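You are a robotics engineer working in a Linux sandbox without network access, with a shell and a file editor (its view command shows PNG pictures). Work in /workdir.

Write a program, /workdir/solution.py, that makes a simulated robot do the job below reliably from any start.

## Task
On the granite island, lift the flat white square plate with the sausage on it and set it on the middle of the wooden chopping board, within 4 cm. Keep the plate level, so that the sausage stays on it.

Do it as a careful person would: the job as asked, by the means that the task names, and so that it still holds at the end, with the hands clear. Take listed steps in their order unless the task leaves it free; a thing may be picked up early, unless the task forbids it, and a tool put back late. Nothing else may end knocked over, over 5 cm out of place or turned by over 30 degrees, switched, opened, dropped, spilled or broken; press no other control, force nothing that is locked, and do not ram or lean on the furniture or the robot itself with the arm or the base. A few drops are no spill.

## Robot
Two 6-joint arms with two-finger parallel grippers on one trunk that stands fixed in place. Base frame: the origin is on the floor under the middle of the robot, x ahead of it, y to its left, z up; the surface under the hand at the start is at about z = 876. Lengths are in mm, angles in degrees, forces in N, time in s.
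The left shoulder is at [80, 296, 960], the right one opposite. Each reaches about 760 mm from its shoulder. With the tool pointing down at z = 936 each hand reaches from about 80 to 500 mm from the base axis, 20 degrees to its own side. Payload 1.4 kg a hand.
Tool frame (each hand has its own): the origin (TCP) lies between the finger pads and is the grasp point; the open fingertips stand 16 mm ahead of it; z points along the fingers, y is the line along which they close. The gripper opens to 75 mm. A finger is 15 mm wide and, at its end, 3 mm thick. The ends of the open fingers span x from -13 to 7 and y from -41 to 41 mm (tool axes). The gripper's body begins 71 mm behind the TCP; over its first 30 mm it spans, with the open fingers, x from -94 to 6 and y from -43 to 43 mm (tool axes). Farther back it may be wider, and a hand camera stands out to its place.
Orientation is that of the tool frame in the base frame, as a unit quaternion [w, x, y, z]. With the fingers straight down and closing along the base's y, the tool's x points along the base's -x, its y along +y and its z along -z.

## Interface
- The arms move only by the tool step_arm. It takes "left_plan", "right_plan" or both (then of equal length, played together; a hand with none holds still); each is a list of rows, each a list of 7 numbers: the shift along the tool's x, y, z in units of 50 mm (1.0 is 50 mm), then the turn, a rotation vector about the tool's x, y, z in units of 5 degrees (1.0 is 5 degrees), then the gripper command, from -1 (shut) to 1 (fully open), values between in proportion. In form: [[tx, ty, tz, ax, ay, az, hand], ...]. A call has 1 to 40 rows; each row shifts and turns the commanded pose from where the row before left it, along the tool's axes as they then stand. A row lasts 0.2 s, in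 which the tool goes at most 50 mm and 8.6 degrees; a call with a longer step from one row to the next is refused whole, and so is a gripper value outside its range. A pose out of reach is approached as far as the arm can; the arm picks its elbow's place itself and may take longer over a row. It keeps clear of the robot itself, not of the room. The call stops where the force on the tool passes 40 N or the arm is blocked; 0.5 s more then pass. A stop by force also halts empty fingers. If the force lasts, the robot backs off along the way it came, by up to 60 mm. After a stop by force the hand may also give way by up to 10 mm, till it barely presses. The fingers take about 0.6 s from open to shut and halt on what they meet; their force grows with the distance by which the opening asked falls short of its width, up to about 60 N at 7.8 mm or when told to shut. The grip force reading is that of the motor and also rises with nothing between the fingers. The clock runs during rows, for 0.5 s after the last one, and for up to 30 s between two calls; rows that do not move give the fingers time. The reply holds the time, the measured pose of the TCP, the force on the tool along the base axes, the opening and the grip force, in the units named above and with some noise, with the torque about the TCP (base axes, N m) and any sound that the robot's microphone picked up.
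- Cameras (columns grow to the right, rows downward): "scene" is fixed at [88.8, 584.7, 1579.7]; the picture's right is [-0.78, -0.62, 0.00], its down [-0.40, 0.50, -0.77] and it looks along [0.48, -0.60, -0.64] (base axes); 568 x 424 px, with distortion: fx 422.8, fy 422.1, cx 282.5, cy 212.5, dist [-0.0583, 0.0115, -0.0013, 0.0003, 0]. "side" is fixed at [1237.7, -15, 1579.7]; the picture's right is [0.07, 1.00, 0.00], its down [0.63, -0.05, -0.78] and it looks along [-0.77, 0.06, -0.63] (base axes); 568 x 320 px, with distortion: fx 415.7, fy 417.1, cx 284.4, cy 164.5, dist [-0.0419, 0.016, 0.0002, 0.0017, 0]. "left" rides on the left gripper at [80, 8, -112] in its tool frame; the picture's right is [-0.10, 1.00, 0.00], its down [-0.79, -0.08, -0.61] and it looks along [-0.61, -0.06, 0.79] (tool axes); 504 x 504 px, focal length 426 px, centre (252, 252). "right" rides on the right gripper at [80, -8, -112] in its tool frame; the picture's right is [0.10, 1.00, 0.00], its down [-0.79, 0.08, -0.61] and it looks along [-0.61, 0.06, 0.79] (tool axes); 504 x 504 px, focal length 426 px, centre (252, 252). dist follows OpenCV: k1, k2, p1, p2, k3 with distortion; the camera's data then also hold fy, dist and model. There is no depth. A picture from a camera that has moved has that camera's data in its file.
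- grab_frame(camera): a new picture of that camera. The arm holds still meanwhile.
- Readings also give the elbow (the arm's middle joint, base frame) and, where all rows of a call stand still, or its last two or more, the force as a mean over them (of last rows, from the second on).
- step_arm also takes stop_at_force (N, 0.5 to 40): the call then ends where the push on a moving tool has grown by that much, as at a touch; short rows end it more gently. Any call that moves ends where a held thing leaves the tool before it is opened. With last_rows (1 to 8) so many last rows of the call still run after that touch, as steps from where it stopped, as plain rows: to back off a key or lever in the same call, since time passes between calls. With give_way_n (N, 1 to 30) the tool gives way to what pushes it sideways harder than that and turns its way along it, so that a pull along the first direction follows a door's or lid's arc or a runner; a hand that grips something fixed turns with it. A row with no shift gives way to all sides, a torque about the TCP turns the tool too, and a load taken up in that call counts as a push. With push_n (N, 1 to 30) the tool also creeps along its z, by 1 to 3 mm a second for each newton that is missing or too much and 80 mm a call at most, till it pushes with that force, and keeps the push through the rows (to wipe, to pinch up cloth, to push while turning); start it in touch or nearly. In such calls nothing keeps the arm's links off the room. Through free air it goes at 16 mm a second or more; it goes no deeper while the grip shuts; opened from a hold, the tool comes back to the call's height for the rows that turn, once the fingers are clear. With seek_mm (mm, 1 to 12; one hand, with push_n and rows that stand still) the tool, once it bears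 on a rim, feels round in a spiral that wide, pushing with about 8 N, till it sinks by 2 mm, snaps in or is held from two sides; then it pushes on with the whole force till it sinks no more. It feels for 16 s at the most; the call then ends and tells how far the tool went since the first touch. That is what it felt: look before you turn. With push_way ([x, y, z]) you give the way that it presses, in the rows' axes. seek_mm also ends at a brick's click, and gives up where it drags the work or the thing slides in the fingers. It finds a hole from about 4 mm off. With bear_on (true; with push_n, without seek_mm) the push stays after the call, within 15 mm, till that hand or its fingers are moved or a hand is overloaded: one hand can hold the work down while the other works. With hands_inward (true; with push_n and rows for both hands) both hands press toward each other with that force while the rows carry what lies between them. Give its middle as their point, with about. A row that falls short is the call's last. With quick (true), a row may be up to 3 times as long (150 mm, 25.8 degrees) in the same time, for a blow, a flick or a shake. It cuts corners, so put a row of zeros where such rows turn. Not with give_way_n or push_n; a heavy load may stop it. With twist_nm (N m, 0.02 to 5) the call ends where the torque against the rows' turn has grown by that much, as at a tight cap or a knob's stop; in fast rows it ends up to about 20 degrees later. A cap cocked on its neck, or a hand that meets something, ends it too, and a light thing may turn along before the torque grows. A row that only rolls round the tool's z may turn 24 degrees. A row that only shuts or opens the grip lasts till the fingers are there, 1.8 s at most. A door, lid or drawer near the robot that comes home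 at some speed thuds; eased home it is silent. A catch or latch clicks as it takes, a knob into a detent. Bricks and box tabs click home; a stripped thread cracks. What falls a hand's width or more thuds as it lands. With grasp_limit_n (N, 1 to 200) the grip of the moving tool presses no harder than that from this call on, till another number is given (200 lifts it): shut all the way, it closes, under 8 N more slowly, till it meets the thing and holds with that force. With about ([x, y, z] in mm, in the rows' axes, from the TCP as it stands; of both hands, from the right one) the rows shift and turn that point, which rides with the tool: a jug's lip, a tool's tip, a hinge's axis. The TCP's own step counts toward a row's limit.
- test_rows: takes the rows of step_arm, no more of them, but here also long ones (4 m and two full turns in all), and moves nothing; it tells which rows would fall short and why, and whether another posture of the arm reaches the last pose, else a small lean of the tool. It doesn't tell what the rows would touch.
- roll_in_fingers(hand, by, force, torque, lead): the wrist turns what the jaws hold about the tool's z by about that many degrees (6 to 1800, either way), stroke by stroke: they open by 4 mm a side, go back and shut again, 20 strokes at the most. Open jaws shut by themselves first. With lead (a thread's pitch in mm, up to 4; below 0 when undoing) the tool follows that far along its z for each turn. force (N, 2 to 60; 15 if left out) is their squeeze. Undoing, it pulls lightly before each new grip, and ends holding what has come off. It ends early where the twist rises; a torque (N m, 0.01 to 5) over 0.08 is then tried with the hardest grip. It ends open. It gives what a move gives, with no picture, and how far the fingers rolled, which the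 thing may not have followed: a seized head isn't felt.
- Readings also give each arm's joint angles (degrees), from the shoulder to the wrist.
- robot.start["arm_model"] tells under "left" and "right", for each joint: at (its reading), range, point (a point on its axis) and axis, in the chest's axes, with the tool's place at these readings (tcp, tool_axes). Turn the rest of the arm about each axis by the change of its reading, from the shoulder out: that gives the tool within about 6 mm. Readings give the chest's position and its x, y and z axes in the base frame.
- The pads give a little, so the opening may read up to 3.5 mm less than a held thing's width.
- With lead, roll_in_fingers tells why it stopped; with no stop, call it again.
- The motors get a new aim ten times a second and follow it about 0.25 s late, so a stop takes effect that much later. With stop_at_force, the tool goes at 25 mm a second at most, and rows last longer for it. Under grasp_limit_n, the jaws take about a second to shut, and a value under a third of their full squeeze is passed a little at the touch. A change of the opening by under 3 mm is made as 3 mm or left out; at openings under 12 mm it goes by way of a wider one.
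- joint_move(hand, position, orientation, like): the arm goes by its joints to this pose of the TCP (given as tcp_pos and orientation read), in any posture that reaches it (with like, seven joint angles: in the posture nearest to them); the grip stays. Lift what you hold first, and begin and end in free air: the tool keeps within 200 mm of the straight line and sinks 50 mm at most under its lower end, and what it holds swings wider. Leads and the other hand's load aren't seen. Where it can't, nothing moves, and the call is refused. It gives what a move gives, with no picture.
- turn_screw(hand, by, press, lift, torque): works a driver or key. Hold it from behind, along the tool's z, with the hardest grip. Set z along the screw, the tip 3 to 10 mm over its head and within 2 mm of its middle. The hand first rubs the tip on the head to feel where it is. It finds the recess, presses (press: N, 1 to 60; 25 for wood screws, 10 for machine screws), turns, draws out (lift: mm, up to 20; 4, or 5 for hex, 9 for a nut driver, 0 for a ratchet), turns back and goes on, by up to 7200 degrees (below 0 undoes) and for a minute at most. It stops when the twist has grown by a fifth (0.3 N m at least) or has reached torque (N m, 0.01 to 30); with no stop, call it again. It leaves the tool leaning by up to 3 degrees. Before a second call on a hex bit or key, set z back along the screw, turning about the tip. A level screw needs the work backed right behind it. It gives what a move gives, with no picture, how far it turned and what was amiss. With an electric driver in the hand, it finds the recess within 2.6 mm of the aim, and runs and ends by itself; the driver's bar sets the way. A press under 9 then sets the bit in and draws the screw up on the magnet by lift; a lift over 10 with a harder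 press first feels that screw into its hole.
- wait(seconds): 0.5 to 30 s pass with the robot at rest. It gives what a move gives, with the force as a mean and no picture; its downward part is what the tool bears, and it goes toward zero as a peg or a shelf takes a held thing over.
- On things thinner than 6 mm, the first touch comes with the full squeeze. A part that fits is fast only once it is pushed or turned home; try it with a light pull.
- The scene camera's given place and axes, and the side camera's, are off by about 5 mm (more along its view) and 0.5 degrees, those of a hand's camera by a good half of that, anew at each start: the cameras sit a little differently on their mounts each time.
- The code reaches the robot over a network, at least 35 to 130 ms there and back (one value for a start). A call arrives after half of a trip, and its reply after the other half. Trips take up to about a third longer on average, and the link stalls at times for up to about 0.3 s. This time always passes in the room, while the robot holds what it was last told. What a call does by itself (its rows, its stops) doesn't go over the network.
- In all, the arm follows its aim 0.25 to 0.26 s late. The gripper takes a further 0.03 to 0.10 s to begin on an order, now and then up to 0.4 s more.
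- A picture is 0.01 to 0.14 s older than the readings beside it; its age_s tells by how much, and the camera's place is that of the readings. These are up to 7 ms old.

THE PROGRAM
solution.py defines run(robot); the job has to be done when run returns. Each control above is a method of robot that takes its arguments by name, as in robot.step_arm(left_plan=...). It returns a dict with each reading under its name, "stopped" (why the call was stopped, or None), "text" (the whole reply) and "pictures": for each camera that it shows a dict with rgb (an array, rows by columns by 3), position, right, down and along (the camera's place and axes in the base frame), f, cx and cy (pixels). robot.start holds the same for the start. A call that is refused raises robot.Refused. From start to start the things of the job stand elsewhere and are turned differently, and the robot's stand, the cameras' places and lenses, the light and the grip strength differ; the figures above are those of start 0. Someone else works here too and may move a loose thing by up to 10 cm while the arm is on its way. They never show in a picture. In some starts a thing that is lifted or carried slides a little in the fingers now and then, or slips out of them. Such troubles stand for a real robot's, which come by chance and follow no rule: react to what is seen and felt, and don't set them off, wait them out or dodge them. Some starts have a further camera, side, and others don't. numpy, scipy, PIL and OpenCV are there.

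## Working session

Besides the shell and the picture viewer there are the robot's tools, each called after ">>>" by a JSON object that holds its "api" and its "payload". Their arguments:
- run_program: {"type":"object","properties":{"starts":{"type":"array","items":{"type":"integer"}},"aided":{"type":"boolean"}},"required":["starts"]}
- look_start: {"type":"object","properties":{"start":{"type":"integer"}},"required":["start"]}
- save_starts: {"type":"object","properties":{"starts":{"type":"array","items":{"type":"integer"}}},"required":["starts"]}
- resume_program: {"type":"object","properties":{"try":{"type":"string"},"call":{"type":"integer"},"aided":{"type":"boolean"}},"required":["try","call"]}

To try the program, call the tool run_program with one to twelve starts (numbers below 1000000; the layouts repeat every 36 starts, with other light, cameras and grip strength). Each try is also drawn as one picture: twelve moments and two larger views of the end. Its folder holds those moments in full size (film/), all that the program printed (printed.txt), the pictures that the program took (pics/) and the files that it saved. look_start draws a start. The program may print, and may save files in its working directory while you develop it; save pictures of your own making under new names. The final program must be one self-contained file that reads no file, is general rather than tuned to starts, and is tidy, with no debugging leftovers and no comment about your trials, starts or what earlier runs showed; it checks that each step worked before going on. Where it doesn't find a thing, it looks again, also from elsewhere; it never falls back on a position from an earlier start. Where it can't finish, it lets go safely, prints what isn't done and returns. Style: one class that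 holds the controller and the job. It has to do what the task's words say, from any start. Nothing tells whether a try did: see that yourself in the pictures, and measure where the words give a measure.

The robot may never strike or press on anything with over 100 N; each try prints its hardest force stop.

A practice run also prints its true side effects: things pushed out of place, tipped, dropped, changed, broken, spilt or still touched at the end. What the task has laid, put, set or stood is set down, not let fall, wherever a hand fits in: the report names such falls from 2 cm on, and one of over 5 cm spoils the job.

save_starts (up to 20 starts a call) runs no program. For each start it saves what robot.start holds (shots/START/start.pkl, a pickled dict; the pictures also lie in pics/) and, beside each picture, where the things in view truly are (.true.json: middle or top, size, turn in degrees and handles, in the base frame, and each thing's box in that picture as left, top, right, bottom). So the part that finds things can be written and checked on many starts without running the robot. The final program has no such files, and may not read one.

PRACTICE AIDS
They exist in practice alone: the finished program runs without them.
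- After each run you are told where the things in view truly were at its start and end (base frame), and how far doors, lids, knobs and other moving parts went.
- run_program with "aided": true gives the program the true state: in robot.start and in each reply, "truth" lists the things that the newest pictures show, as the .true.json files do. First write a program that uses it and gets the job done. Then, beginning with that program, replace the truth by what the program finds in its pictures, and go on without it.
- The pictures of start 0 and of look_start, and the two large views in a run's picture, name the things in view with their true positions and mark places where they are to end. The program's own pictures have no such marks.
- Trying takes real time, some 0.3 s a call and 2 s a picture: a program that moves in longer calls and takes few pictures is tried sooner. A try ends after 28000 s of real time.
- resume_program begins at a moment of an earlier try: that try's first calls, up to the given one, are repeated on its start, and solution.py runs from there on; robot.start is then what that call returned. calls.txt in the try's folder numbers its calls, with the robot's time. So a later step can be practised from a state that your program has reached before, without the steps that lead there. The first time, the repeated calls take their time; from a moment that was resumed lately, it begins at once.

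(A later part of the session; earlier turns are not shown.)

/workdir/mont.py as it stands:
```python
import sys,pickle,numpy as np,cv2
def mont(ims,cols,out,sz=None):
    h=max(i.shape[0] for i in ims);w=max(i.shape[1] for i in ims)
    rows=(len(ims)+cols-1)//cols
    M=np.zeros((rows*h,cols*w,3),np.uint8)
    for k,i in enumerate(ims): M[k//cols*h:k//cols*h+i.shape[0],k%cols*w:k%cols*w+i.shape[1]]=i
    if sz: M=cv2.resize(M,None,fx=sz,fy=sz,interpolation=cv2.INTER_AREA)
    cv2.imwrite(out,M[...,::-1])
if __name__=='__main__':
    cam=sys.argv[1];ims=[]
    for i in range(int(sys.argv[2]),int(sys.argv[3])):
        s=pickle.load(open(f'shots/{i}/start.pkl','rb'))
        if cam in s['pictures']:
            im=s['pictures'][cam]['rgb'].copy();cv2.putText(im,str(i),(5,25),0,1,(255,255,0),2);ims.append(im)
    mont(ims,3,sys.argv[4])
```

View /workdir/v/a.png

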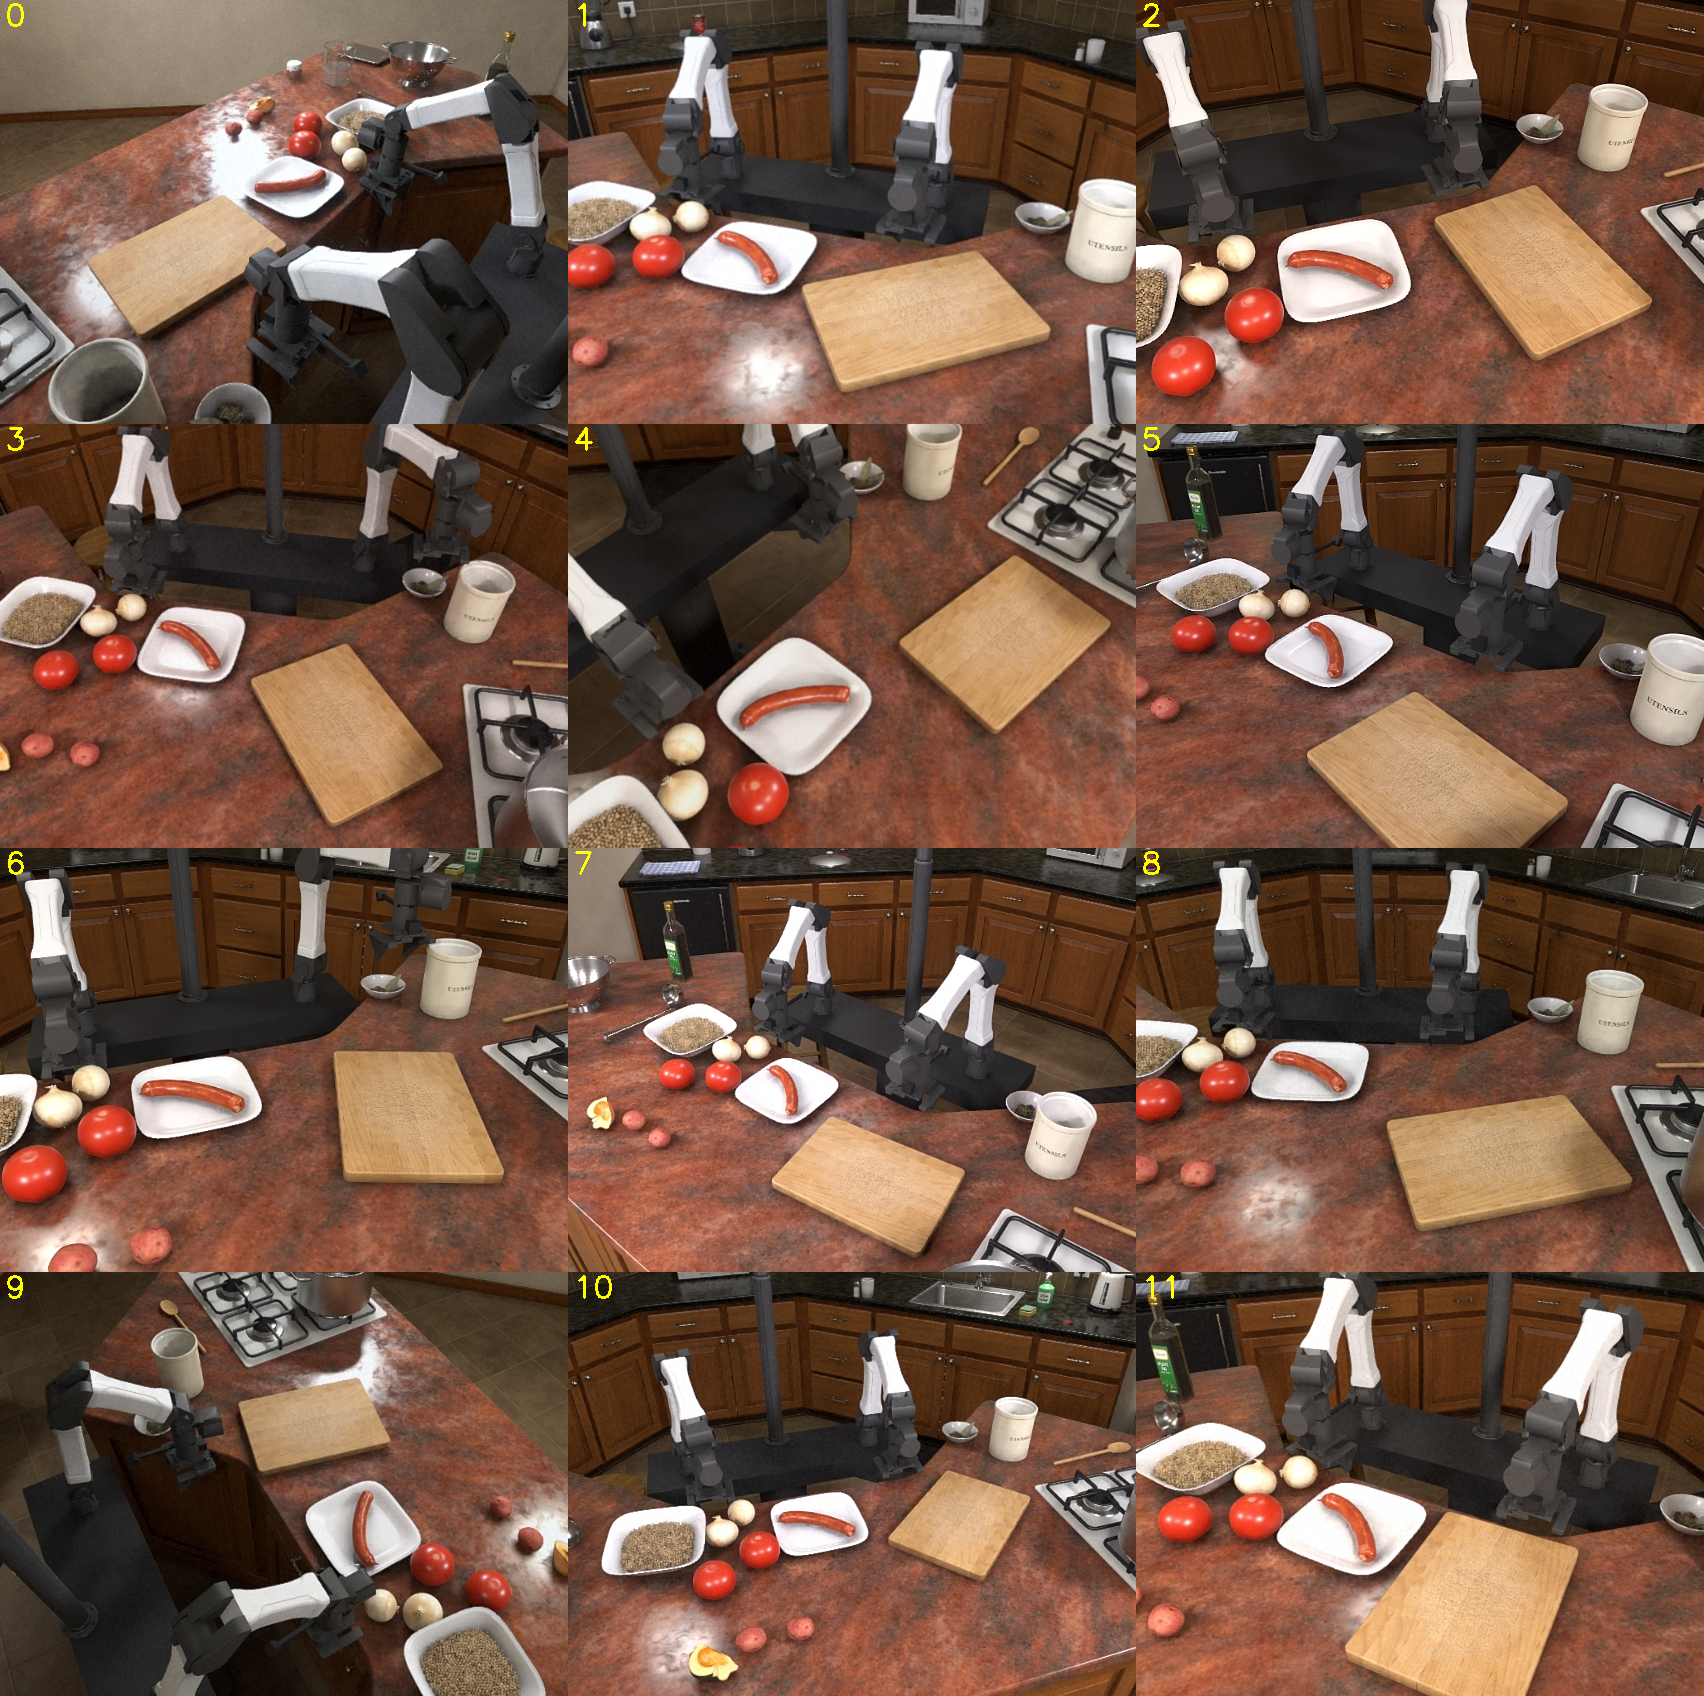

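View /workdir/v/b.png

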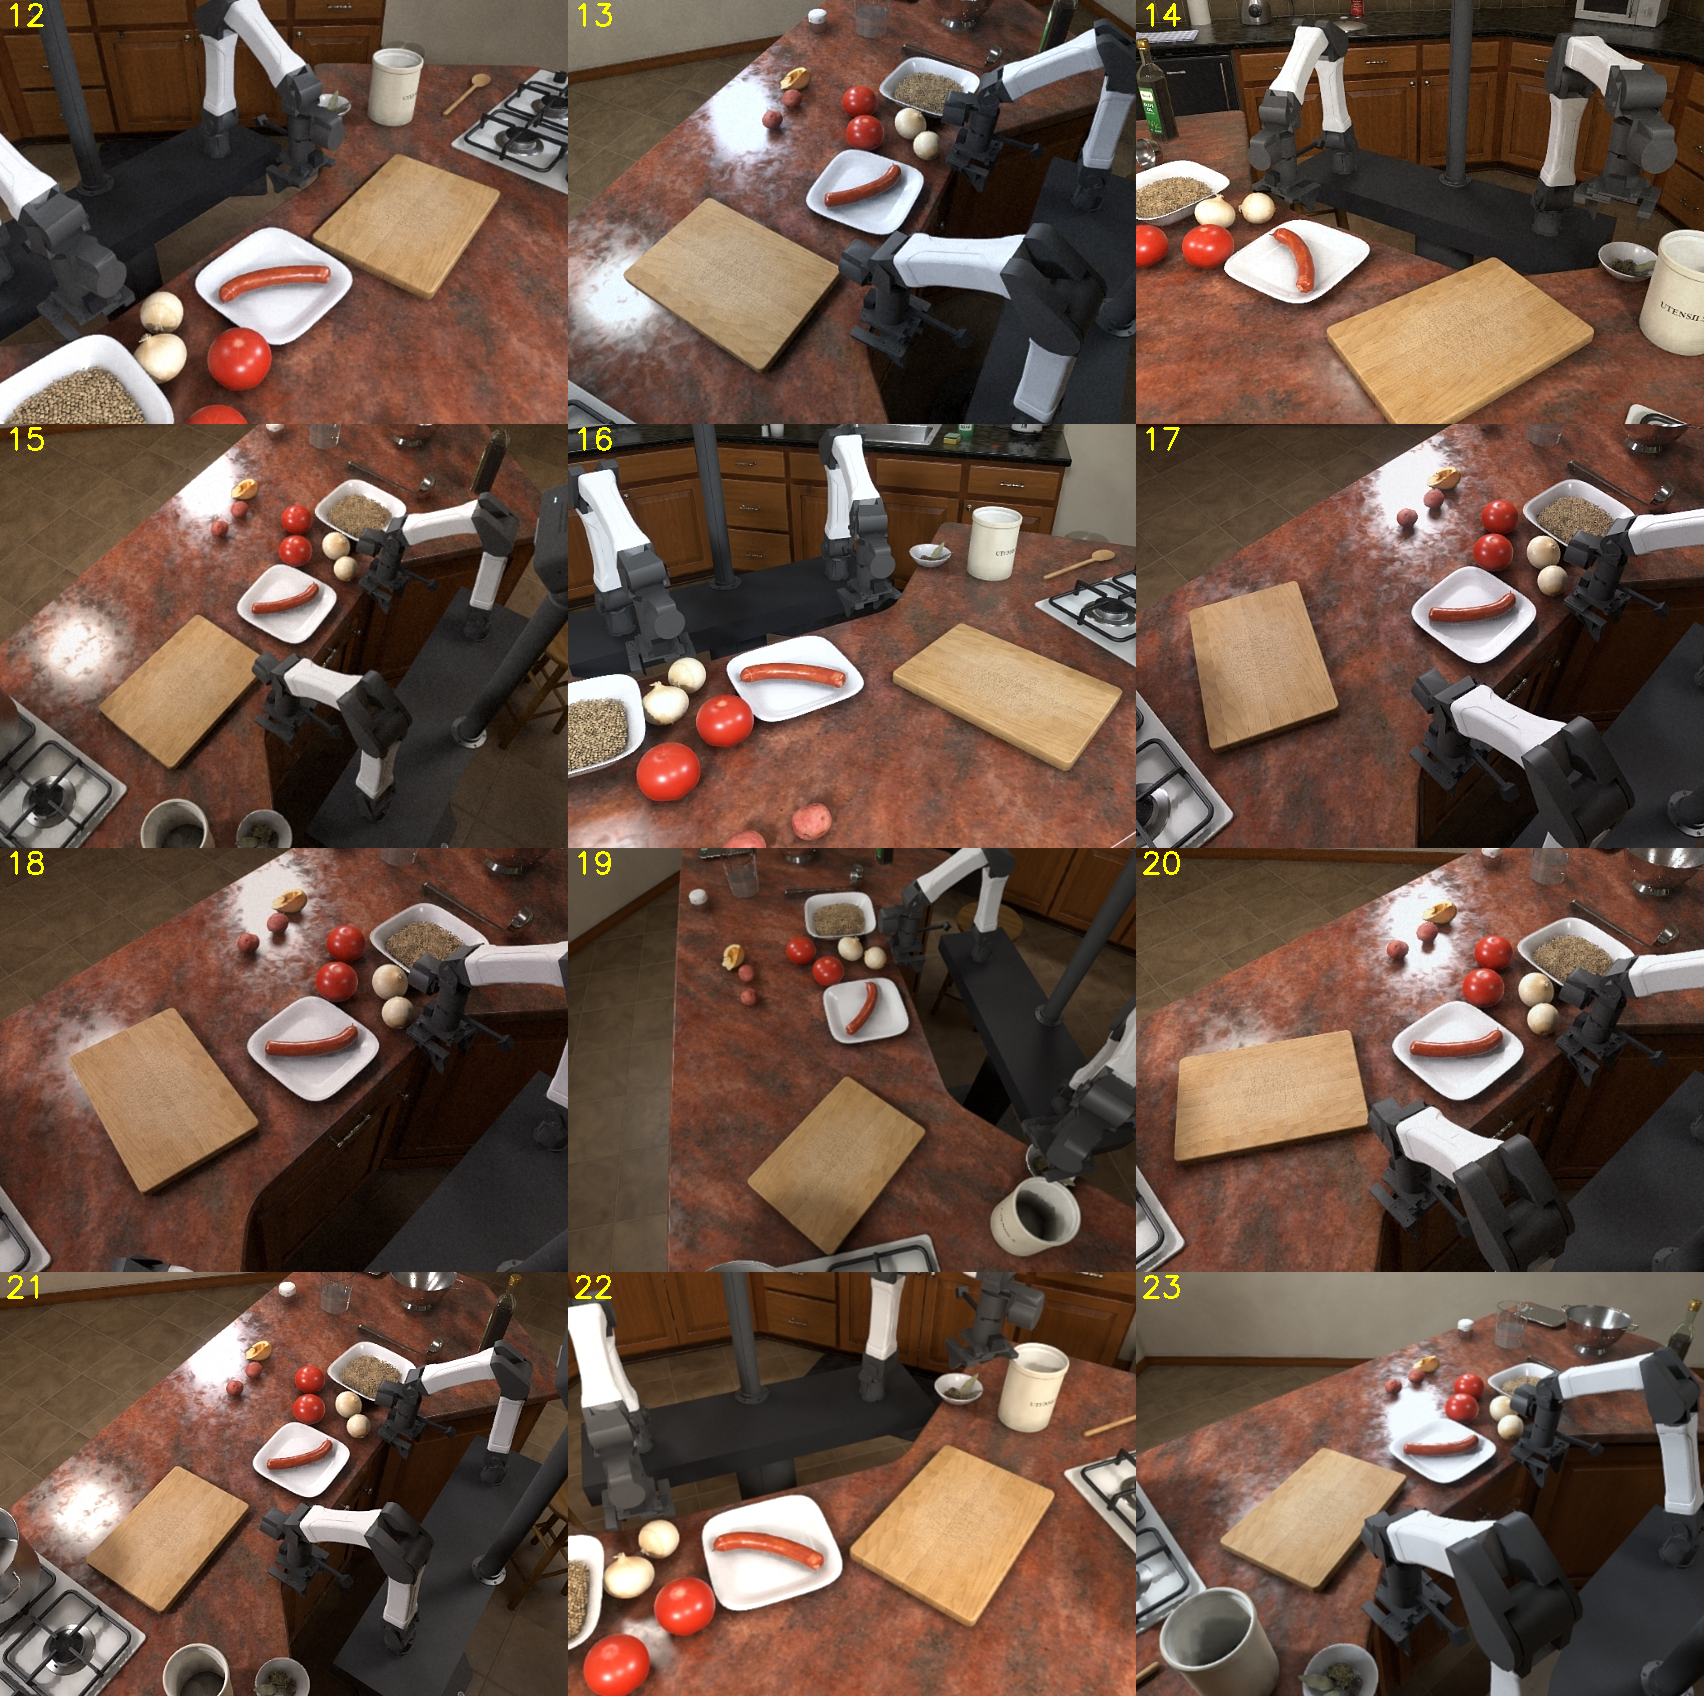

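View /workdir/v/c.png

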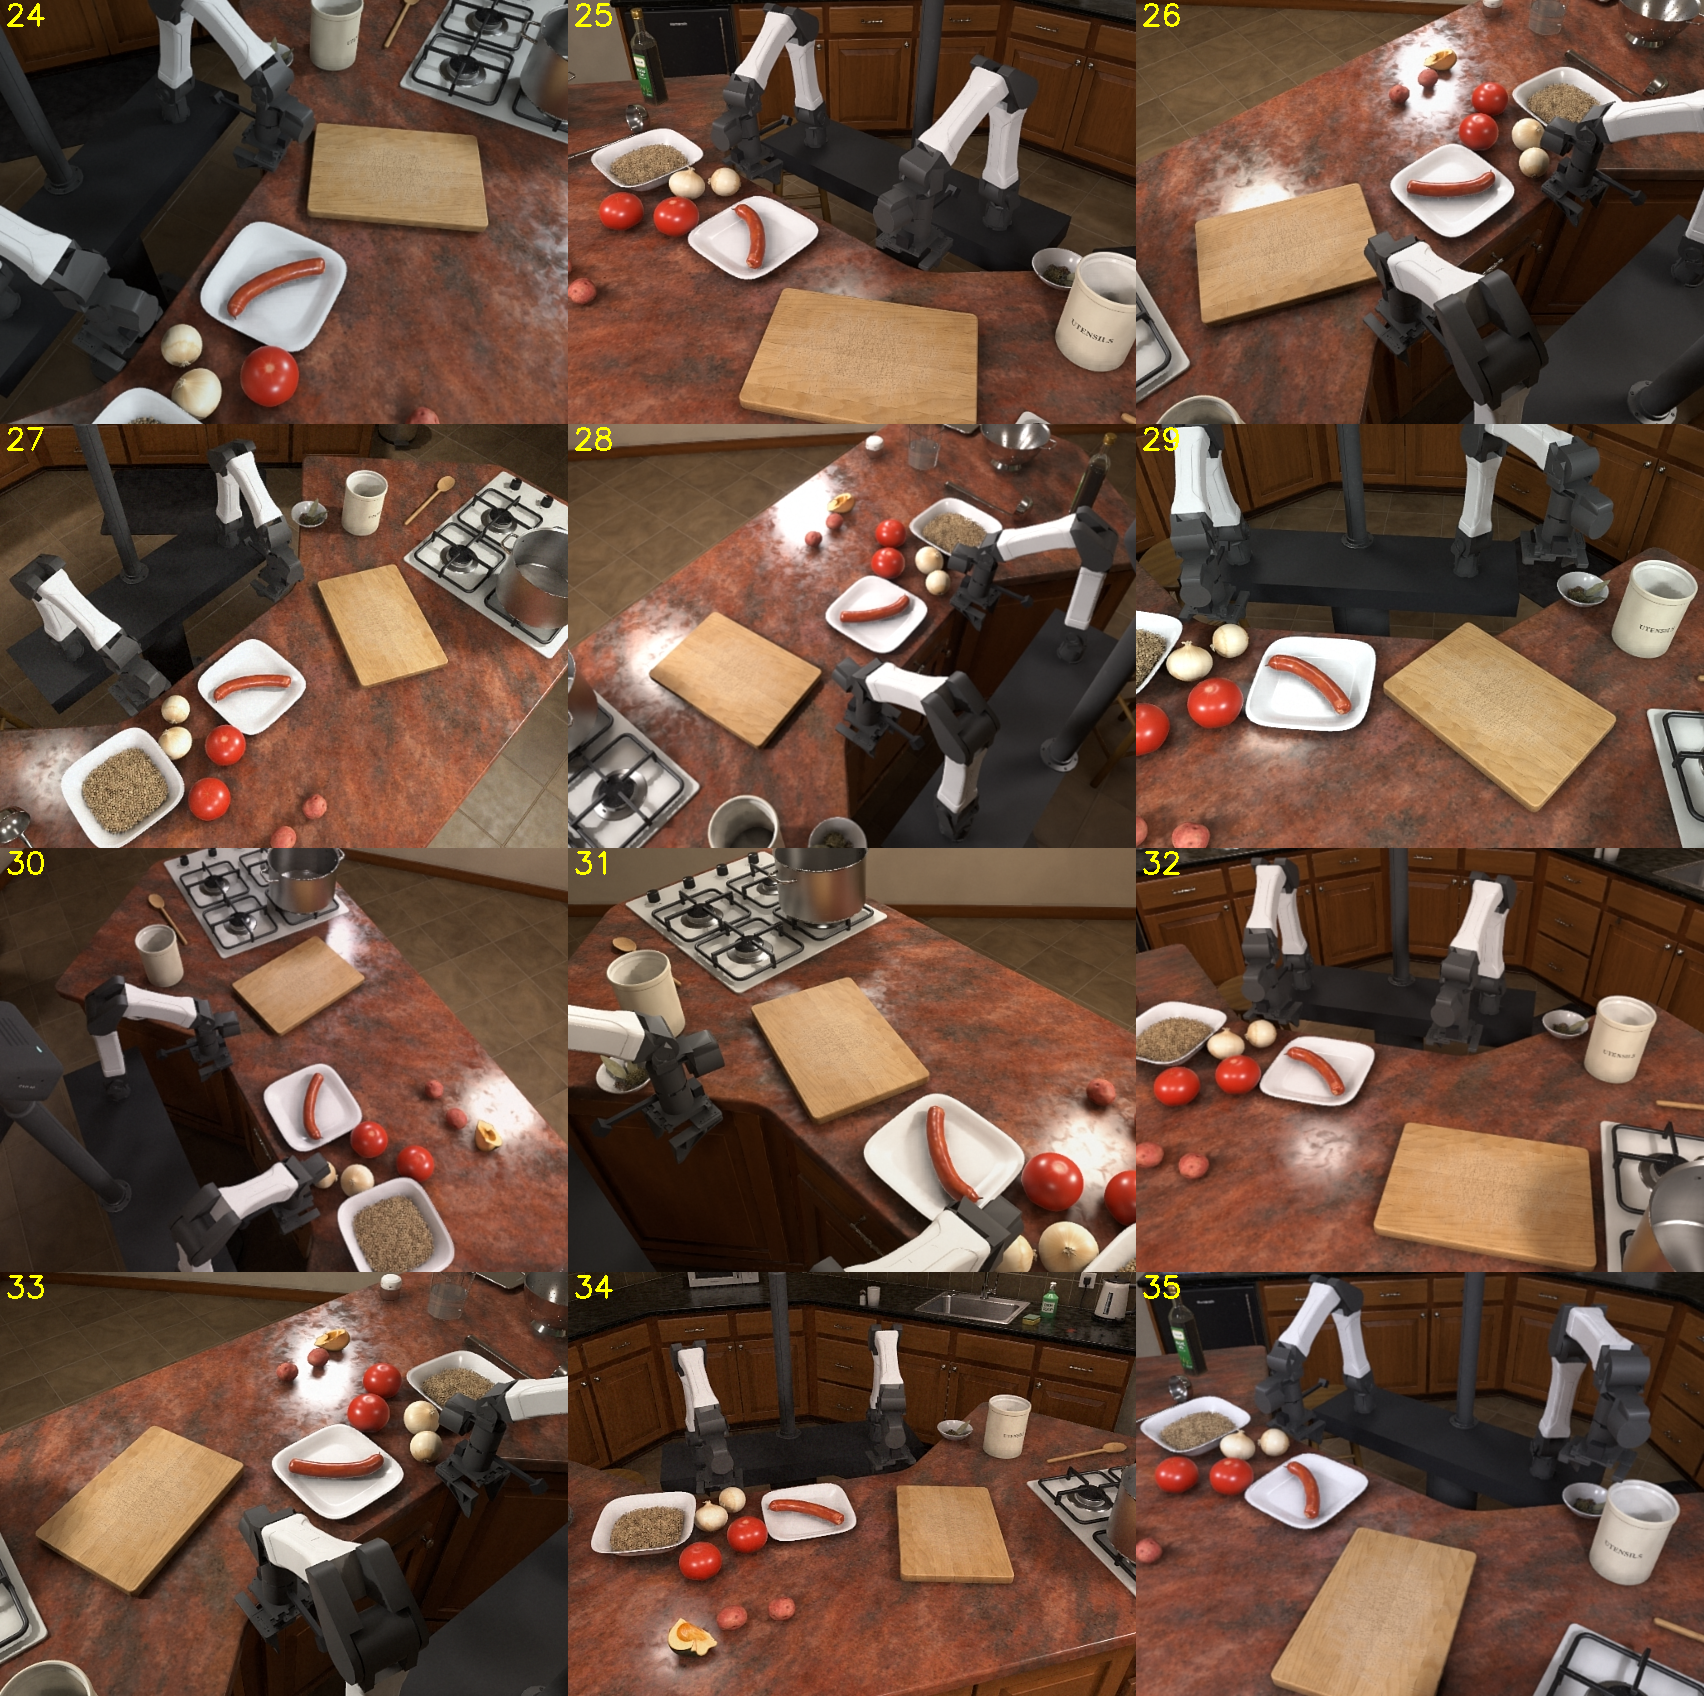

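```bash
cd /workdir; python3 - <<'E'
import json,glob
for i in (3,4,6,8,16,17,18,19,32,35):
    th={}
    for f in glob.glob(f'shots/{i}/pics/*.true.json'):
        for t in json.load(open(f))['things']: th.setdefault(t['name'],t)
    print(i,[t for n,t in th.items() if 'board' in n and 'cup' not in n])
print(list(th))
E
```

```text
3 [{'name': 'board', 'top': [687.0, 278.0, 936.0], 'size': [331.0, 225.0], 'yaw': 36.0}]
4 [{'name': 'board', 'top': [836.0, 243.0, 936.0], 'size': [331.0, 225.0], 'yaw': 82.0}]
6 [{'name': 'board', 'top': [682.0, 274.0, 936.0], 'size': [331.0, 225.0], 'yaw': -20.0}]
8 [{'name': 'board', 'top': [764.0, 346.0, 936.0], 'size': [331.0, 225.0], 'yaw': 107.0}]
16 [{'name': 'board', 'top': [746.0, 304.0, 936.0], 'size': [331.0, 225.0], 'yaw': 19.0}]
17 [{'name': 'board', 'top': [772.0, 366.0, 936.0], 'size': [331.0, 225.0], 'yaw': -24.0}]
18 [{'name': 'board', 'top': [668.0, 209.0, 936.0], 'size': [331.0, 225.0], 'yaw': 169.0}]
19 [{'name': 'board', 'top': [687.0, 334.0, 936.0], 'size': [331.0, 225.0], 'yaw': 39.0}]
32 [{'name': 'board', 'top': [765.0, 385.0, 936.0], 'size': [331.0, 225.0], 'yaw': 92.0}]
35 [{'name': 'board', 'top': [700.0, 262.0, 936.0], 'size': [331.0, 225.0], 'yaw': 17.0}]
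['square plate', 'board', 'bay leaf', 'spice dish', 'utensil crock', 'onion', 'square bowl', 'smoked sausage', 'tomato', 'vegetable cupboard drawer', 'wooden spoon', 'ladle']
```

```bash
cd /workdir; python3 - <<'E'
import pickle,cv2,numpy as np
from mont import mont
def crop(i,cam,x,y,w,h,z):
    im=pickle.load(open(f'shots/{i}/start.pkl','rb'))['pictures'][cam]['rgb']
    return cv2.resize(im[y:y+h,x:x+w],None,fx=z,fy=z,interpolation=cv2.INTER_CUBIC)
ims=[crop(0,'scene',220,230,170,170,3.5),crop(13,'scene',260,210,170,170,3.5),crop(31,'scene',10,150,170,170,3.5),crop(12,'scene',190,200,170,170,3.5),crop(14,'scene',80,180,170,170,3.5),crop(24,'scene',190,200,170,170,3.5)]
mont(ims,3,'v/a.png')
E
```

```text
(no output)
```

View /workdir/v/a.png

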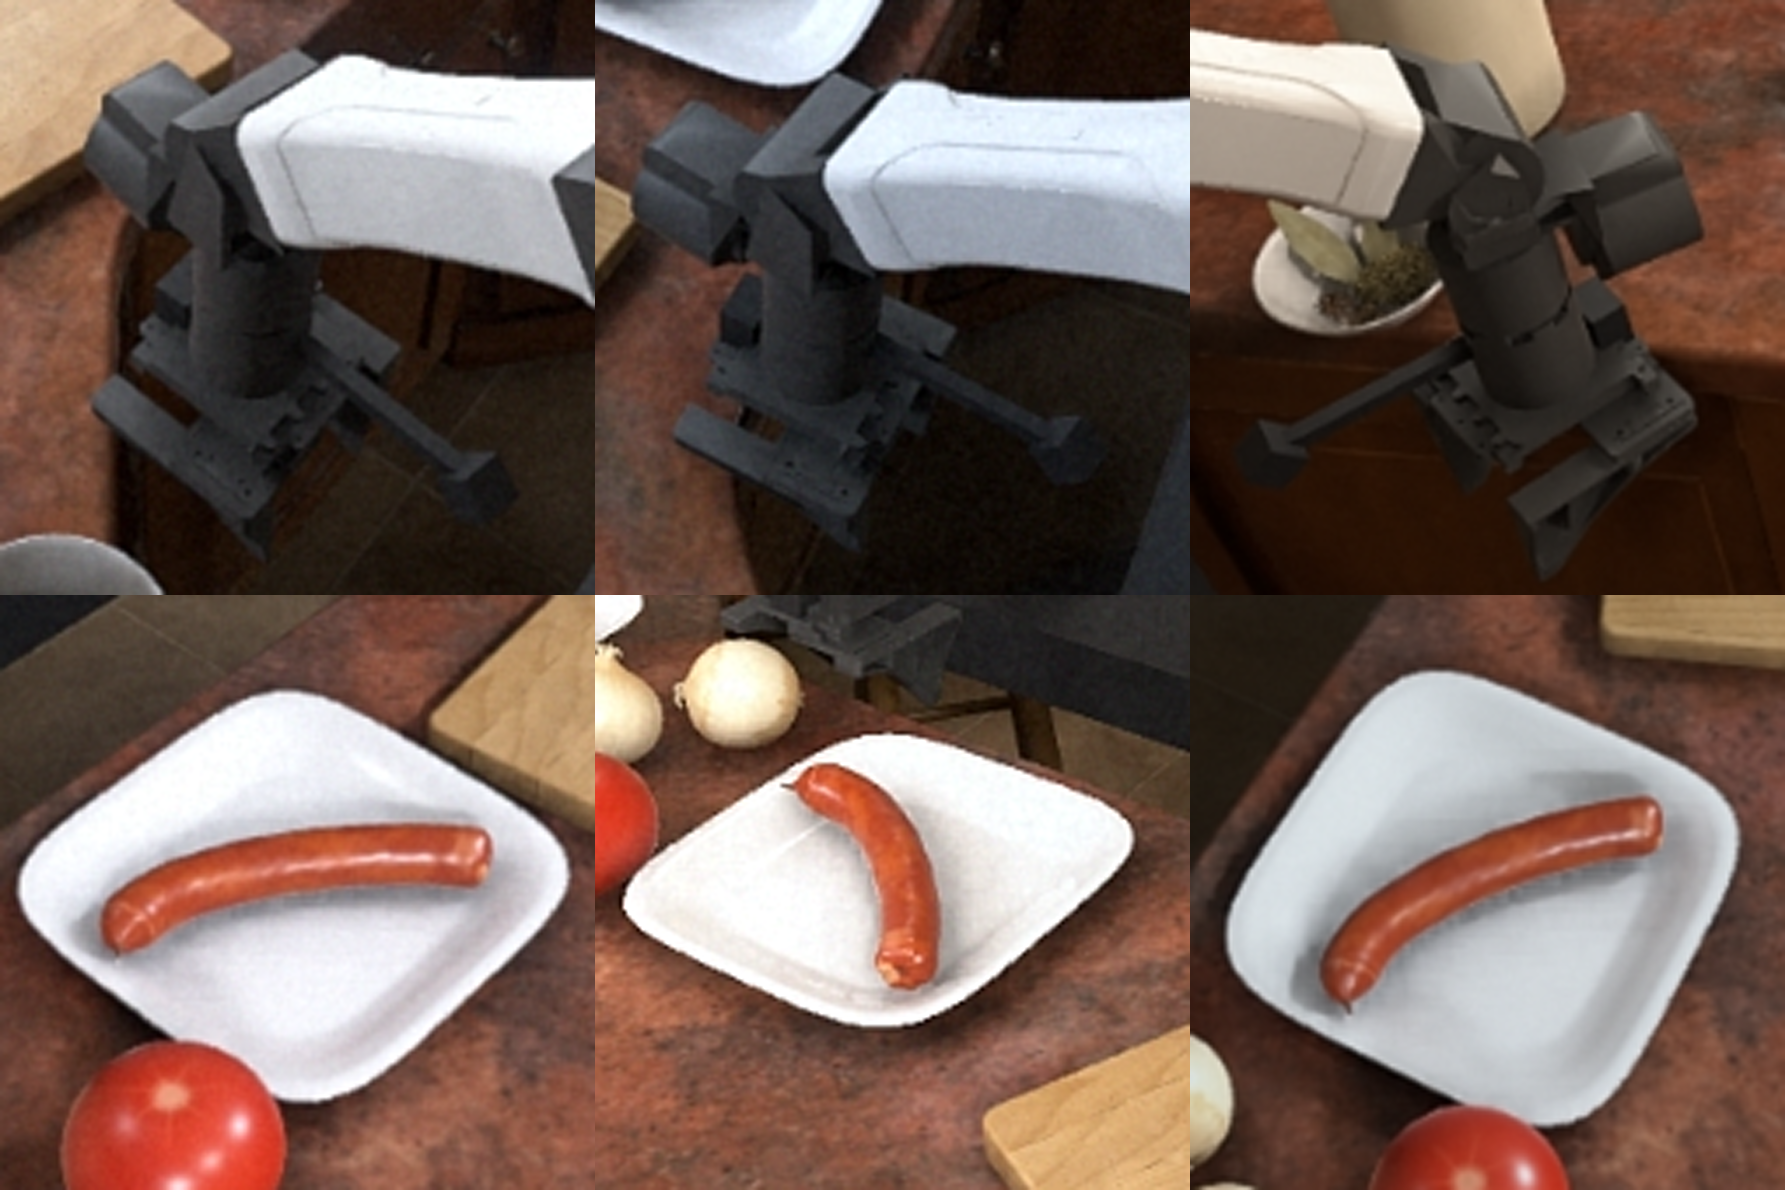

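```bash
cd /workdir; cat > kin.py <<'E'
import numpy as np, pickle
from scipy.spatial.transform import Rotation as Rot
from scipy.optimize import least_squares
def fk(m,q,chest=np.array([0,0,960.])):
    R=np.eye(3);t=np.zeros(3);pts=[]
    for i in range(7):
        a=np.array(m['axis'][i]);p=np.array(m['point'][i])
        pts.append(R@p+t+chest)
        if not a.any(): continue
        r=Rot.from_rotvec(a/np.linalg.norm(a)*np.radians(q[i]-m['at'][i])).as_matrix()
        t=t+R@(p-r@p);R=R@r
    return R@np.array(m['tcp'])+t+chest, R@np.array(m['tool_axes']).T, np.array(pts)
def ik(m,p,R,q0=None):
    idx=[0,1,3,4,5,6];rg=np.array(m['range'])[idx]
    q=np.array(m['at'] if q0 is None else q0,float)
    def f(x):
        q[idx]=x;pp,RR,_=fk(m,q)
        return np.r_[pp-p,np.degrees(Rot.from_matrix(RR@R.T).as_rotvec())*3]
    r=least_squares(f,np.clip(q[idx],rg[:,0]+.1,rg[:,1]-.1),bounds=(rg[:,0],rg[:,1]))
    q[idx]=r.x
    return q.copy(),np.linalg.norm(r.fun)
def side(yaw,pitch,cam=-1):
    y,p=np.radians([yaw,pitch])
    z=np.array([np.cos(y)*np.cos(p),np.sin(y)*np.cos(p),-np.sin(p)])
    x=cam*np.array([-np.sin(y),np.cos(y),0])
    return np.c_[x,np.cross(z,x),z]
if __name__=='__main__':
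    np.set_printoptions(precision=0,suppress=True)
    m=pickle.load(open('shots/0/start.pkl','rb'))['arm_model']['left']
    for cam in(-1,1):
      for name,p,yaw in [('a',(430,13,930),0),('b',(430,-87,930),0),('c',(530,-137,930),0),('pre',(370,13,960),0),('B1',(445,321,950),0),('B2',(736,243,950),0),('B3',(670,385,950),0),('B4',(490,228,950),0),('look',(330,150,1100),0)]:
        for pitch in (20,35):
            q,e=ik(m,np.array(p),side(yaw,pitch,cam),[20,20,0,80,0,90,cam*80])
            print(cam,name,pitch,q,round(e,1),fk(m,q)[2][3:].tolist() and fk(m,q)[2][3:].ravel())
E
python3 kin.py
```

```text
-1 a 20 [ 49.  16.   0. 137. -34. 135. 111.] 0.0 [ 122.  229. 1213.  231.  106. 1023.  286.   43. 1021.  307.   57.  975.]
-1 a 35 [ 45.  12.   0. 127.  -5. 125. 118.] 6.0 [ 112.  247. 1218.  258.   99. 1075.  314.   42. 1053.  324.   61. 1004.]
-1 b 20 [ 58.  29.   0. 115. -20. 143. 118.] 1.3 [ 139.  173. 1190.  241.   10. 1028.  286.  -61. 1019.  307.  -42.  974.]
-1 b 35 [ 54.  26.   0. 109.  -1. 130. 118.] 24.4 [ 139.  191. 1198.  267.   16. 1070.  315.  -50. 1048.  329.  -30. 1001.]
-1 c 20 [ 51.  47.   0.  83. -11. 137. 113.] 0.0 [ 194.  133. 1139.  334.  -43. 1024.  386. -109. 1021.  407.  -93.  975.]
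-1 c 35 [ 49.  47.   0.  72.  15. 127. 118.] 13.2 [ 201.  139. 1139.  360.  -45. 1073.  414. -106. 1051.  425.  -87. 1003.]
-1 pre 20 [ 58.   3.   0. 141. -21. 142. 118.] 0.7 [  79.  270. 1224.  181.  109. 1058.  226.   39. 1049.  247.   57. 1005.]
-1 pre 35 [ 52.  -1.   0. 133.   1. 128. 118.] 20.6 [  70.  287. 1224.  207.  114. 1102.  257.   51. 1080.  270.   70. 1032.]
-1 B1 20 [-16.  -4.   0. 156. -42.  75.  84.] 0.0 [  63.  301. 1224.  222.  346. 1033.  302.  369. 1044.  322.  365.  995.]
-1 B1 35 [-15.  -8.   0. 144. -10.  78.  81.] 0.0 [  43.  296. 1221.  251.  350. 1089.  331.  371. 1077.  338.  365. 1025.]
-1 B2 20 [  1.  49.   0.  78. -17.  91.  90.] 0.0 [ 279.  294. 1133.  510.  289. 1032.  593.  287. 1044.  613.  287.  995.]
-1 B2 35 [ 1. 52.  0. 59. 14. 91. 91.] 0.0 [ 289.  294. 1121.  539.  288. 1088.  622.  286. 1078.  629.  287. 1025.]
-1 B3 20 [-16.  39.   0.  96. -24.  75.  84.] 0.0 [ 240.  351. 1164.  447.  410. 1033.  527.  433. 1044.  547.  429.  995.]
-1 B3 35 [-15.  40.   0.  81.   5.  78.  81.] 0.0 [ 243.  350. 1162.  476.  413. 1089.  556.  435. 1077.  563.  429. 1025.]
-1 B4 20 [  6.   5.   0. 148. -43.  96.  92.] 0.0 [ 101.  296. 1223.  265.  279. 1032.  347.  271. 1044.  367.  272.  995.]
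-1 B4 35 [  5.   0.   0. 136. -11.  94.  93.] 0.0 [  82.  298. 1224.  293.  278. 1088.  376.  270. 1078.  383.  272. 1025.]
-1 look 20 [ 43. -43.   0. 138.  21. 130. 108.] 0.0 [ -57.  409. 1153.  125.  239. 1190.  187.  182. 1192.  207.  194. 1145.]
-1 look 35 [ 38. -34.   0. 123.  43. 121. 114.] 0.0 [ -40.  380. 1179.  150.  228. 1245.  214.  178. 1225.  223.  194. 1175.]
1 a 20 [ 57.  28.   0. 117. -21. 142. -62.] 0.0 [ 137.  180. 1194.  240.   21. 1028.  286.  -50. 1020.  307.  -31.  975.]
1 a 35 [ 55.  26.   0. 105.   9. 132. -51.] 0.0 [ 137.  191. 1198.  267.    7. 1083.  311.  -56. 1051.  323.  -31. 1005.]
1 b 20 [ 64.  43.   0.  88.  -2. 147. -55.] 0.0 [ 149.  120. 1152.  248.  -80. 1034.  285. -153. 1018.  307. -131.  975.]
1 b 35 [ 62.  44.   0.  74.  28. 136. -43.] 0.0 [ 157.  120. 1149.  274.  -94. 1087.  309. -160. 1048.  323. -131. 1005.]
1 c 20 [ 57.  67.   0.  45.  12. 142. -62.] 0.0 [ 204.   80. 1063.  340. -129. 1028.  386. -199. 1020.  407. -181.  975.]
1 c 35 [ 55.  77.   0.  14.  47. 132. -53.] 9.4 [ 218.   72. 1019.  359. -129. 1076.  404. -194. 1048.  417. -172. 1002.]
1 pre 20 [ 65.  18.   0. 121.  -8. 148. -54.] 0.0 [ 103.  207. 1211.  190.   20. 1065.  225.  -54. 1047.  247.  -31. 1005.]
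1 pre 35 [ 62.  17.   0. 108.  21. 136. -42.] 0.0 [ 106.  212. 1212.  215.    5. 1117.  249.  -60. 1077.  263.  -31. 1035.]
1 B1 20 [  6.  -5.   0. 158. -43.  95. -88.] 0.0 [  55.  301. 1223.  220.  284. 1032.  302.  276. 1044.  322.  277.  995.]
1 B1 35 [  5. -10.   0. 145. -10.  94. -87.] 0.0 [  35.  302. 1220.  249.  283. 1088.  331.  275. 1078.  338.  277. 1025.]
1 B2 20 [ 11.  51.   0.  74. -15. 100. -86.] 0.0 [ 281.  257. 1126.  512.  212. 1033.  593.  196. 1044.  613.  199.  995.]
1 B2 35 [ 11.  55.   0.  53.  17.  99. -84.] 0.0 [ 293.  256. 1110.  541.  210. 1088.  622.  195. 1078.  629.  199. 1025.]
1 B3 20 [ -5.  36.   0. 101. -27.  85. -92.] 0.0 [ 236.  316. 1173.  445.  335. 1032.  527.  342. 1044.  547.  341.  995.]
1 B3 35 [ -5.  37.   0.  87.   2.  86. -93.] 0.0 [ 237.  315. 1172.  474.  336. 1088.  556.  343. 1078.  563.  341. 1025.]
1 B4 20 [ 23.   9.   0. 143. -40. 112. -82.] 0.0 [ 114.  277. 1221.  270.  211. 1034.  347.  178. 1044.  367.  184.  995.]
1 B4 35 [ 22.   5.   0. 131.  -9. 108. -77.] 0.0 [ 100.  284. 1223.  299.  206. 1090.  376.  175. 1077.  383.  184. 1025.]
1 look 20 [ 60. -24.   0. 128.  22. 144. -60.] 0.0 [  16.  375. 1201.  143.  158. 1200.  185.   86. 1189.  207.  106. 1145.]
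1 look 35 [ 55. -18.   0. 112.  47. 132. -50.] 0.0 [  26.  349. 1212.  167.  144. 1253.  211.   81. 1220.  223.  106. 1175.]
```

```bash
cd /workdir; cat > base.py <<'E'
import numpy as np, pickle, cv2
from scipy.spatial.transform import Rotation as Rot
np.set_printoptions(precision=1,suppress=True,linewidth=200)
def side(yaw,pitch,cam=1):
    y,p=np.radians([yaw,pitch])
    z=np.array([np.cos(y)*np.cos(p),np.sin(y)*np.cos(p),-np.sin(p)])
    x=cam*np.array([-np.sin(y),np.cos(y),0])
    return np.c_[x,np.cross(z,x),z]
def q2R(q): return Rot.from_quat([q[1],q[2],q[3],q[0]]).as_matrix()
class Dev:
    def __init__(s,robot):
        s.r=robot;s.last=robot.start;s.log=[]
        s.cmd={h:s.pose(h) for h in('left','right')}
        s.grip={h:s.last[h+'_finger_gap']/37.5-1 for h in('left','right')}
    def pose(s,h): return np.array(s.last[h+'_tcp_pos'],float),q2R(s.last[h+'_orientation'])
    def rows(s,h,p,R,grip=None,v=40,w=8,hold=0):
        p0,R0=s.cmd[h]
        p=p0 if p is None else np.array(p,float);R=R0 if R is None else R
        if grip is not None: s.grip[h]=grip
        rv=Rot.from_matrix(R0.T@R).as_rotvec()
        n=int(max(1,np.ceil(np.linalg.norm(p-p0)/v),np.ceil(np.degrees(np.linalg.norm(rv))/w)))
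        out=[];Rc=R0
        for k in range(n):
            out.append([*(Rc.T@(p-p0)/n/50),*(np.degrees(rv)/n/5),s.grip[h]]);Rc=Rc@Rot.from_rotvec(rv/n).as_matrix()
        out+=[[0]*6+[s.grip[h]]]*hold
        s.cmd[h]=(p,R)
        return [[float(x) for x in r] for r in out]
    def go(s,h,p=None,R=None,grip=None,v=40,w=8,hold=0,tag='',**kw):
        rows=s.rows(h,p,R,grip,v,w,hold)
        for i in range(0,len(rows),40):
            s.last=s.r.step_arm(**{h+'_plan':rows[i:i+40]},**kw)
            if s.last['stopped']: break
        s.report(h,tag)
        return s.last
    def report(s,h,tag):
        pm,Rm=s.pose(h);p,R=s.cmd[h]
        print(tag,h,'t',s.last['time'],'cmd',p,'err',pm-p,'rot',np.degrees(Rot.from_matrix(Rm@R.T).as_rotvec()),'F',s.last[h+'_ft_force'],'M',s.last[h+'_moment'],'gap',s.last[h+'_finger_gap'],s.last[h+'_grasp_force'],s.last['stopped'],list(s.last.get('pictures',{})))
    def snap(s,tag,*cams):
        out={}
        for c in cams:
            r=s.r.grab_frame(camera=c);out[c]=r['pictures'][c]
        s.log.append(dict(tag=tag,pics=out,read={k:v for k,v in r.items() if k!='pictures'},last={k:v for k,v in s.last.items() if k!='pictures'}))
        pickle.dump(s.log,open('log.pkl','wb'))
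        return r
    def truth(s,name,src=None):
        for t in (src or s.r.start)['truth']:
            if t['name']==name: return t
E
cat > exp.py <<'E'
def run(robot):
    d=Dev(robot)
    P=np.array(d.truth('square plate')['centre'])
    print(P)
    d.go('left',d.cmd['left'][0]*[1,1,0]+[0,0,1100],tag='up')
    print(d.last['text'])
    for k in range(3): d.go('left',hold=1,tag='still')
    d.go('right',d.cmd['right'][0]*[1,1,0]+[0,0,1100],tag='up')
    d.go('right',[300,-380,1100],side(55,25,-1),tag='obs')
    d.go('left',[P[0]-200,P[1]+20,1100],side(0,30),tag='hi')
    print(d.snap('hi','left','right','scene','side')['text'])
    d.go('left',[P[0]-170,P[1],1000],side(0,30),tag='mid')
    d.go('right',[P[0]-230,P[1]-200,1000],side(40,10,-1),tag='obs')
    d.snap('mid','left','right','scene','side')
    d.go('left',grip=-.4,hold=3)
    d.snap('mid','left','right')
    d.go('left',[P[0]-170,P[1],950],side(0,5),tag='low')
    d.snap('low','left','right')
    d.go('left',[P[0]-170,P[1],925],side(0,0),tag='low',v=10)
    d.snap('low2','left','right','scene','side')
E
cat base.py exp.py > solution.py
```

```text
(no output)
```

>>> {"api": "run_program", "payload": {"starts": [2], "aided": true}}

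```text
start 2: the program ran to its end; ended at 22 s after 28 calls; force stops 0; side effects: none; picture: runs/003_start2/film.png
truly, at the start (base frame, mm): square plate middle [528.0, -37.0, 925.0], turned 90.0 degrees; board top [608.0, 313.0, 936.0], turned 9.0 degrees; onion middle [453.0, -224.0, 947.0], turned 109.0 degrees; onion middle [517.0, -280.0, 952.0], turned 89.0 degrees; spice dish middle [217.0, 510.0, 930.0], turned 90.0 degrees; square bowl middle [525.0, -431.0, 945.0], turned 84.0 degrees; bay leaf middle [242.0, 537.0, 935.0], turned 48.0 degrees; smoked sausage middle [526.0, -38.0, 934.0]; tomato middle [607.0, -198.0, 948.0]; bay leaf middle [206.0, 545.0, 936.0], turned 108.0 degrees; wooden board middle [608.0, 313.0, 925.0], turned 9.0 degrees; tomato middle [675.0, -310.0, 947.0]; utensil crock middle [340.0, 620.0, 994.0], turned 90.0 degrees; vegetable cupboard drawer middle [595.0, -17.0, 758.0], slid to 0.0 (shut 0.0, open 370.0); ladle middle [540.0, -655.0, 958.0], turned -178.0 degrees
truly, at the end (base frame, mm): square plate middle [528.0, -37.0, 925.0], turned 90.0 degrees; board top [608.0, 313.0, 936.0], turned 9.0 degrees; onion middle [453.0, -224.0, 947.0], turned 109.0 degrees; smoked sausage middle [526.0, -38.0, 934.0]; onion middle [517.0, -280.0, 952.0], turned 89.0 degrees; square bowl middle [525.0, -431.0, 945.0], turned 84.0 degrees; tomato middle [607.0, -198.0, 948.0]; vegetable cupboard drawer middle [595.0, -17.0, 758.0], slid to 0.0 (shut 0.0, open 370.0); tomato middle [675.0, -310.0, 947.0]; wooden board middle [608.0, 313.0, 925.0], turned 9.0 degrees; ladle middle [540.0, -655.0, 958.0], turned -178.0 degrees
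truly, parts that move: vegetable cupboard drawer slides from 0 (shut) to 370 (open) mm: 0 at the start, 0 to 0 on the way, 0 at the end
033.7]
left_orientation: [0.001, 0.0, 1.0, -0.003]
left_ft_force: [-4.1, 1.7, -4.3]
left_moment: [-0.02, -0.04, 0.01]
left_finger_gap: 75.0
left_grasp_force: 0.1
left_joint angles: [10.9, 4.2, 0.0, 87.9, 87.7, 89.6, 10.9]
left_elbow: [99.1, 293.1, 1222.9]
left hand out of reach, approached as far as the arm can: row 5 (row 5: joint 4 at its end (1 is at the shoulder); short by 30.0 mm and 0.0 degrees)
right_tcp_pos: [300.3, -244.1, 885.0]
right_orientation: [0.003, 0.0, 1.0, 0.004]
right_ft_force: [-0.4, -0.7, 0.1]
right_moment: [0.0, 0.0, 0.01]
right_finger_gap: 75.0
right_grasp_force: 0.0
right_joint angles: [10.9, 7.5, 0.0, 118.7, 53.3, 89.7, 11.0]
right_elbow: [113.8, -290.1, 1222.1]
left joints allow a turn about the tool's z of: [130.0, -100.0]
chest position: [0.2, -0.1, 960.0]
chest axes: [[1.0, 0.0, 0.0], [0.0, 1.0, 0.0], [0.0, 0.0, 1.0]]
still left t 2.6 cmd [ 299.2  243.7 1100. ] err [ -1.3   0.8 -66.3] rot [-0.  -0.1  0. ] F [-3.0, 0.7, -2.5] M [-0.03, -0.02, -0.01] gap 75.0 0.2 None []
still left t 3.6 cmd [ 299.2  243.7 1100. ] err [ -1.2   0.8 -66.3] rot [-0.  -0.1  0. ] F [-1.8, 0.9, -2.4] M [-0.01, -0.01, -0.03] gap 75.0 0.1 None []
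still left t 4.6 cmd [ 299.2  243.7 1100. ] err [ -1.2   0.8 -66.2] rot [-0.  -0.1  0. ] F [-2.9, 1.2, -1.9] M [0.0, 0.0, -0.01] gap 75.0 0.0 None []
up right t 6.2 cmd [ 300.2 -244.  1100. ] err [ -1.2  -0.5 -65.4] rot [ 0.  -0.1 -0. ] F [-2.3, -1.2, -2.5] M [-0.01, 0.02, 0.04] gap 75.0 0.1 None []
obs right t 9.9 cmd [ 300. -380. 1100.] err [  2.6  38.1 -61.8] rot [  6.6  21.3 -34.5] F [0.2, 2.0, 1.8] M [-0.03, 0.04, -0.05] gap 75.0 0.0 None []
hi left t 13.3 cmd [ 328.  -17. 1100.] err [  0.    1.1 -60.7] rot [-0.9 -0.2  0.1] F [0.2, -2.2, 2.4] M [0.04, 0.03, -0.01] gap 75.0 0.1 None []
taken
mid left t 15.0 cmd [ 358.  -37. 1000.] err [ -0.6  -1.5 -58. ] rot [-0.8 -0.7  0.1] F [-1.0, -0.5, 3.4] M [0.03, -0.06, 0.07] gap 75.0 0.0 None []
obs right t 16.4 cmd [ 298. -237. 1000.] err [ 38.9  -1.3 -27.2] rot [  5.9  24.7 -29.2] F [-0.9, -0.3, 3.2] M [-0.04, 0.07, 0.02] gap 75.0 0.1 None []
 left t 18.7 cmd [ 358.  -37. 1000.] err [ -0.8  -1.6 -59. ] rot [-0.7 -0.7  0.1] F [-1.6, 0.8, 1.8] M [0.0, 0.0, 0.01] gap 22.5 0.0 None []
low left t 20.3 cmd [358. -37. 950.] err [ -8.   -4.2 -42.2] rot [-3.5 -2.3  1.5] F [-6.2, 0.9, 7.3] M [-0.05, -0.03, 0.03] gap 21.9 0.0 None []
low left t 21.4 cmd [358. -37. 925.] err [ -8.4  -4.2 -18.5] rot [-4.1  1.5  1.1] F [-6.9, 3.4, 9.3] M [0.0, -0.01, 0.01] gap 21.9 0.2 None []
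```

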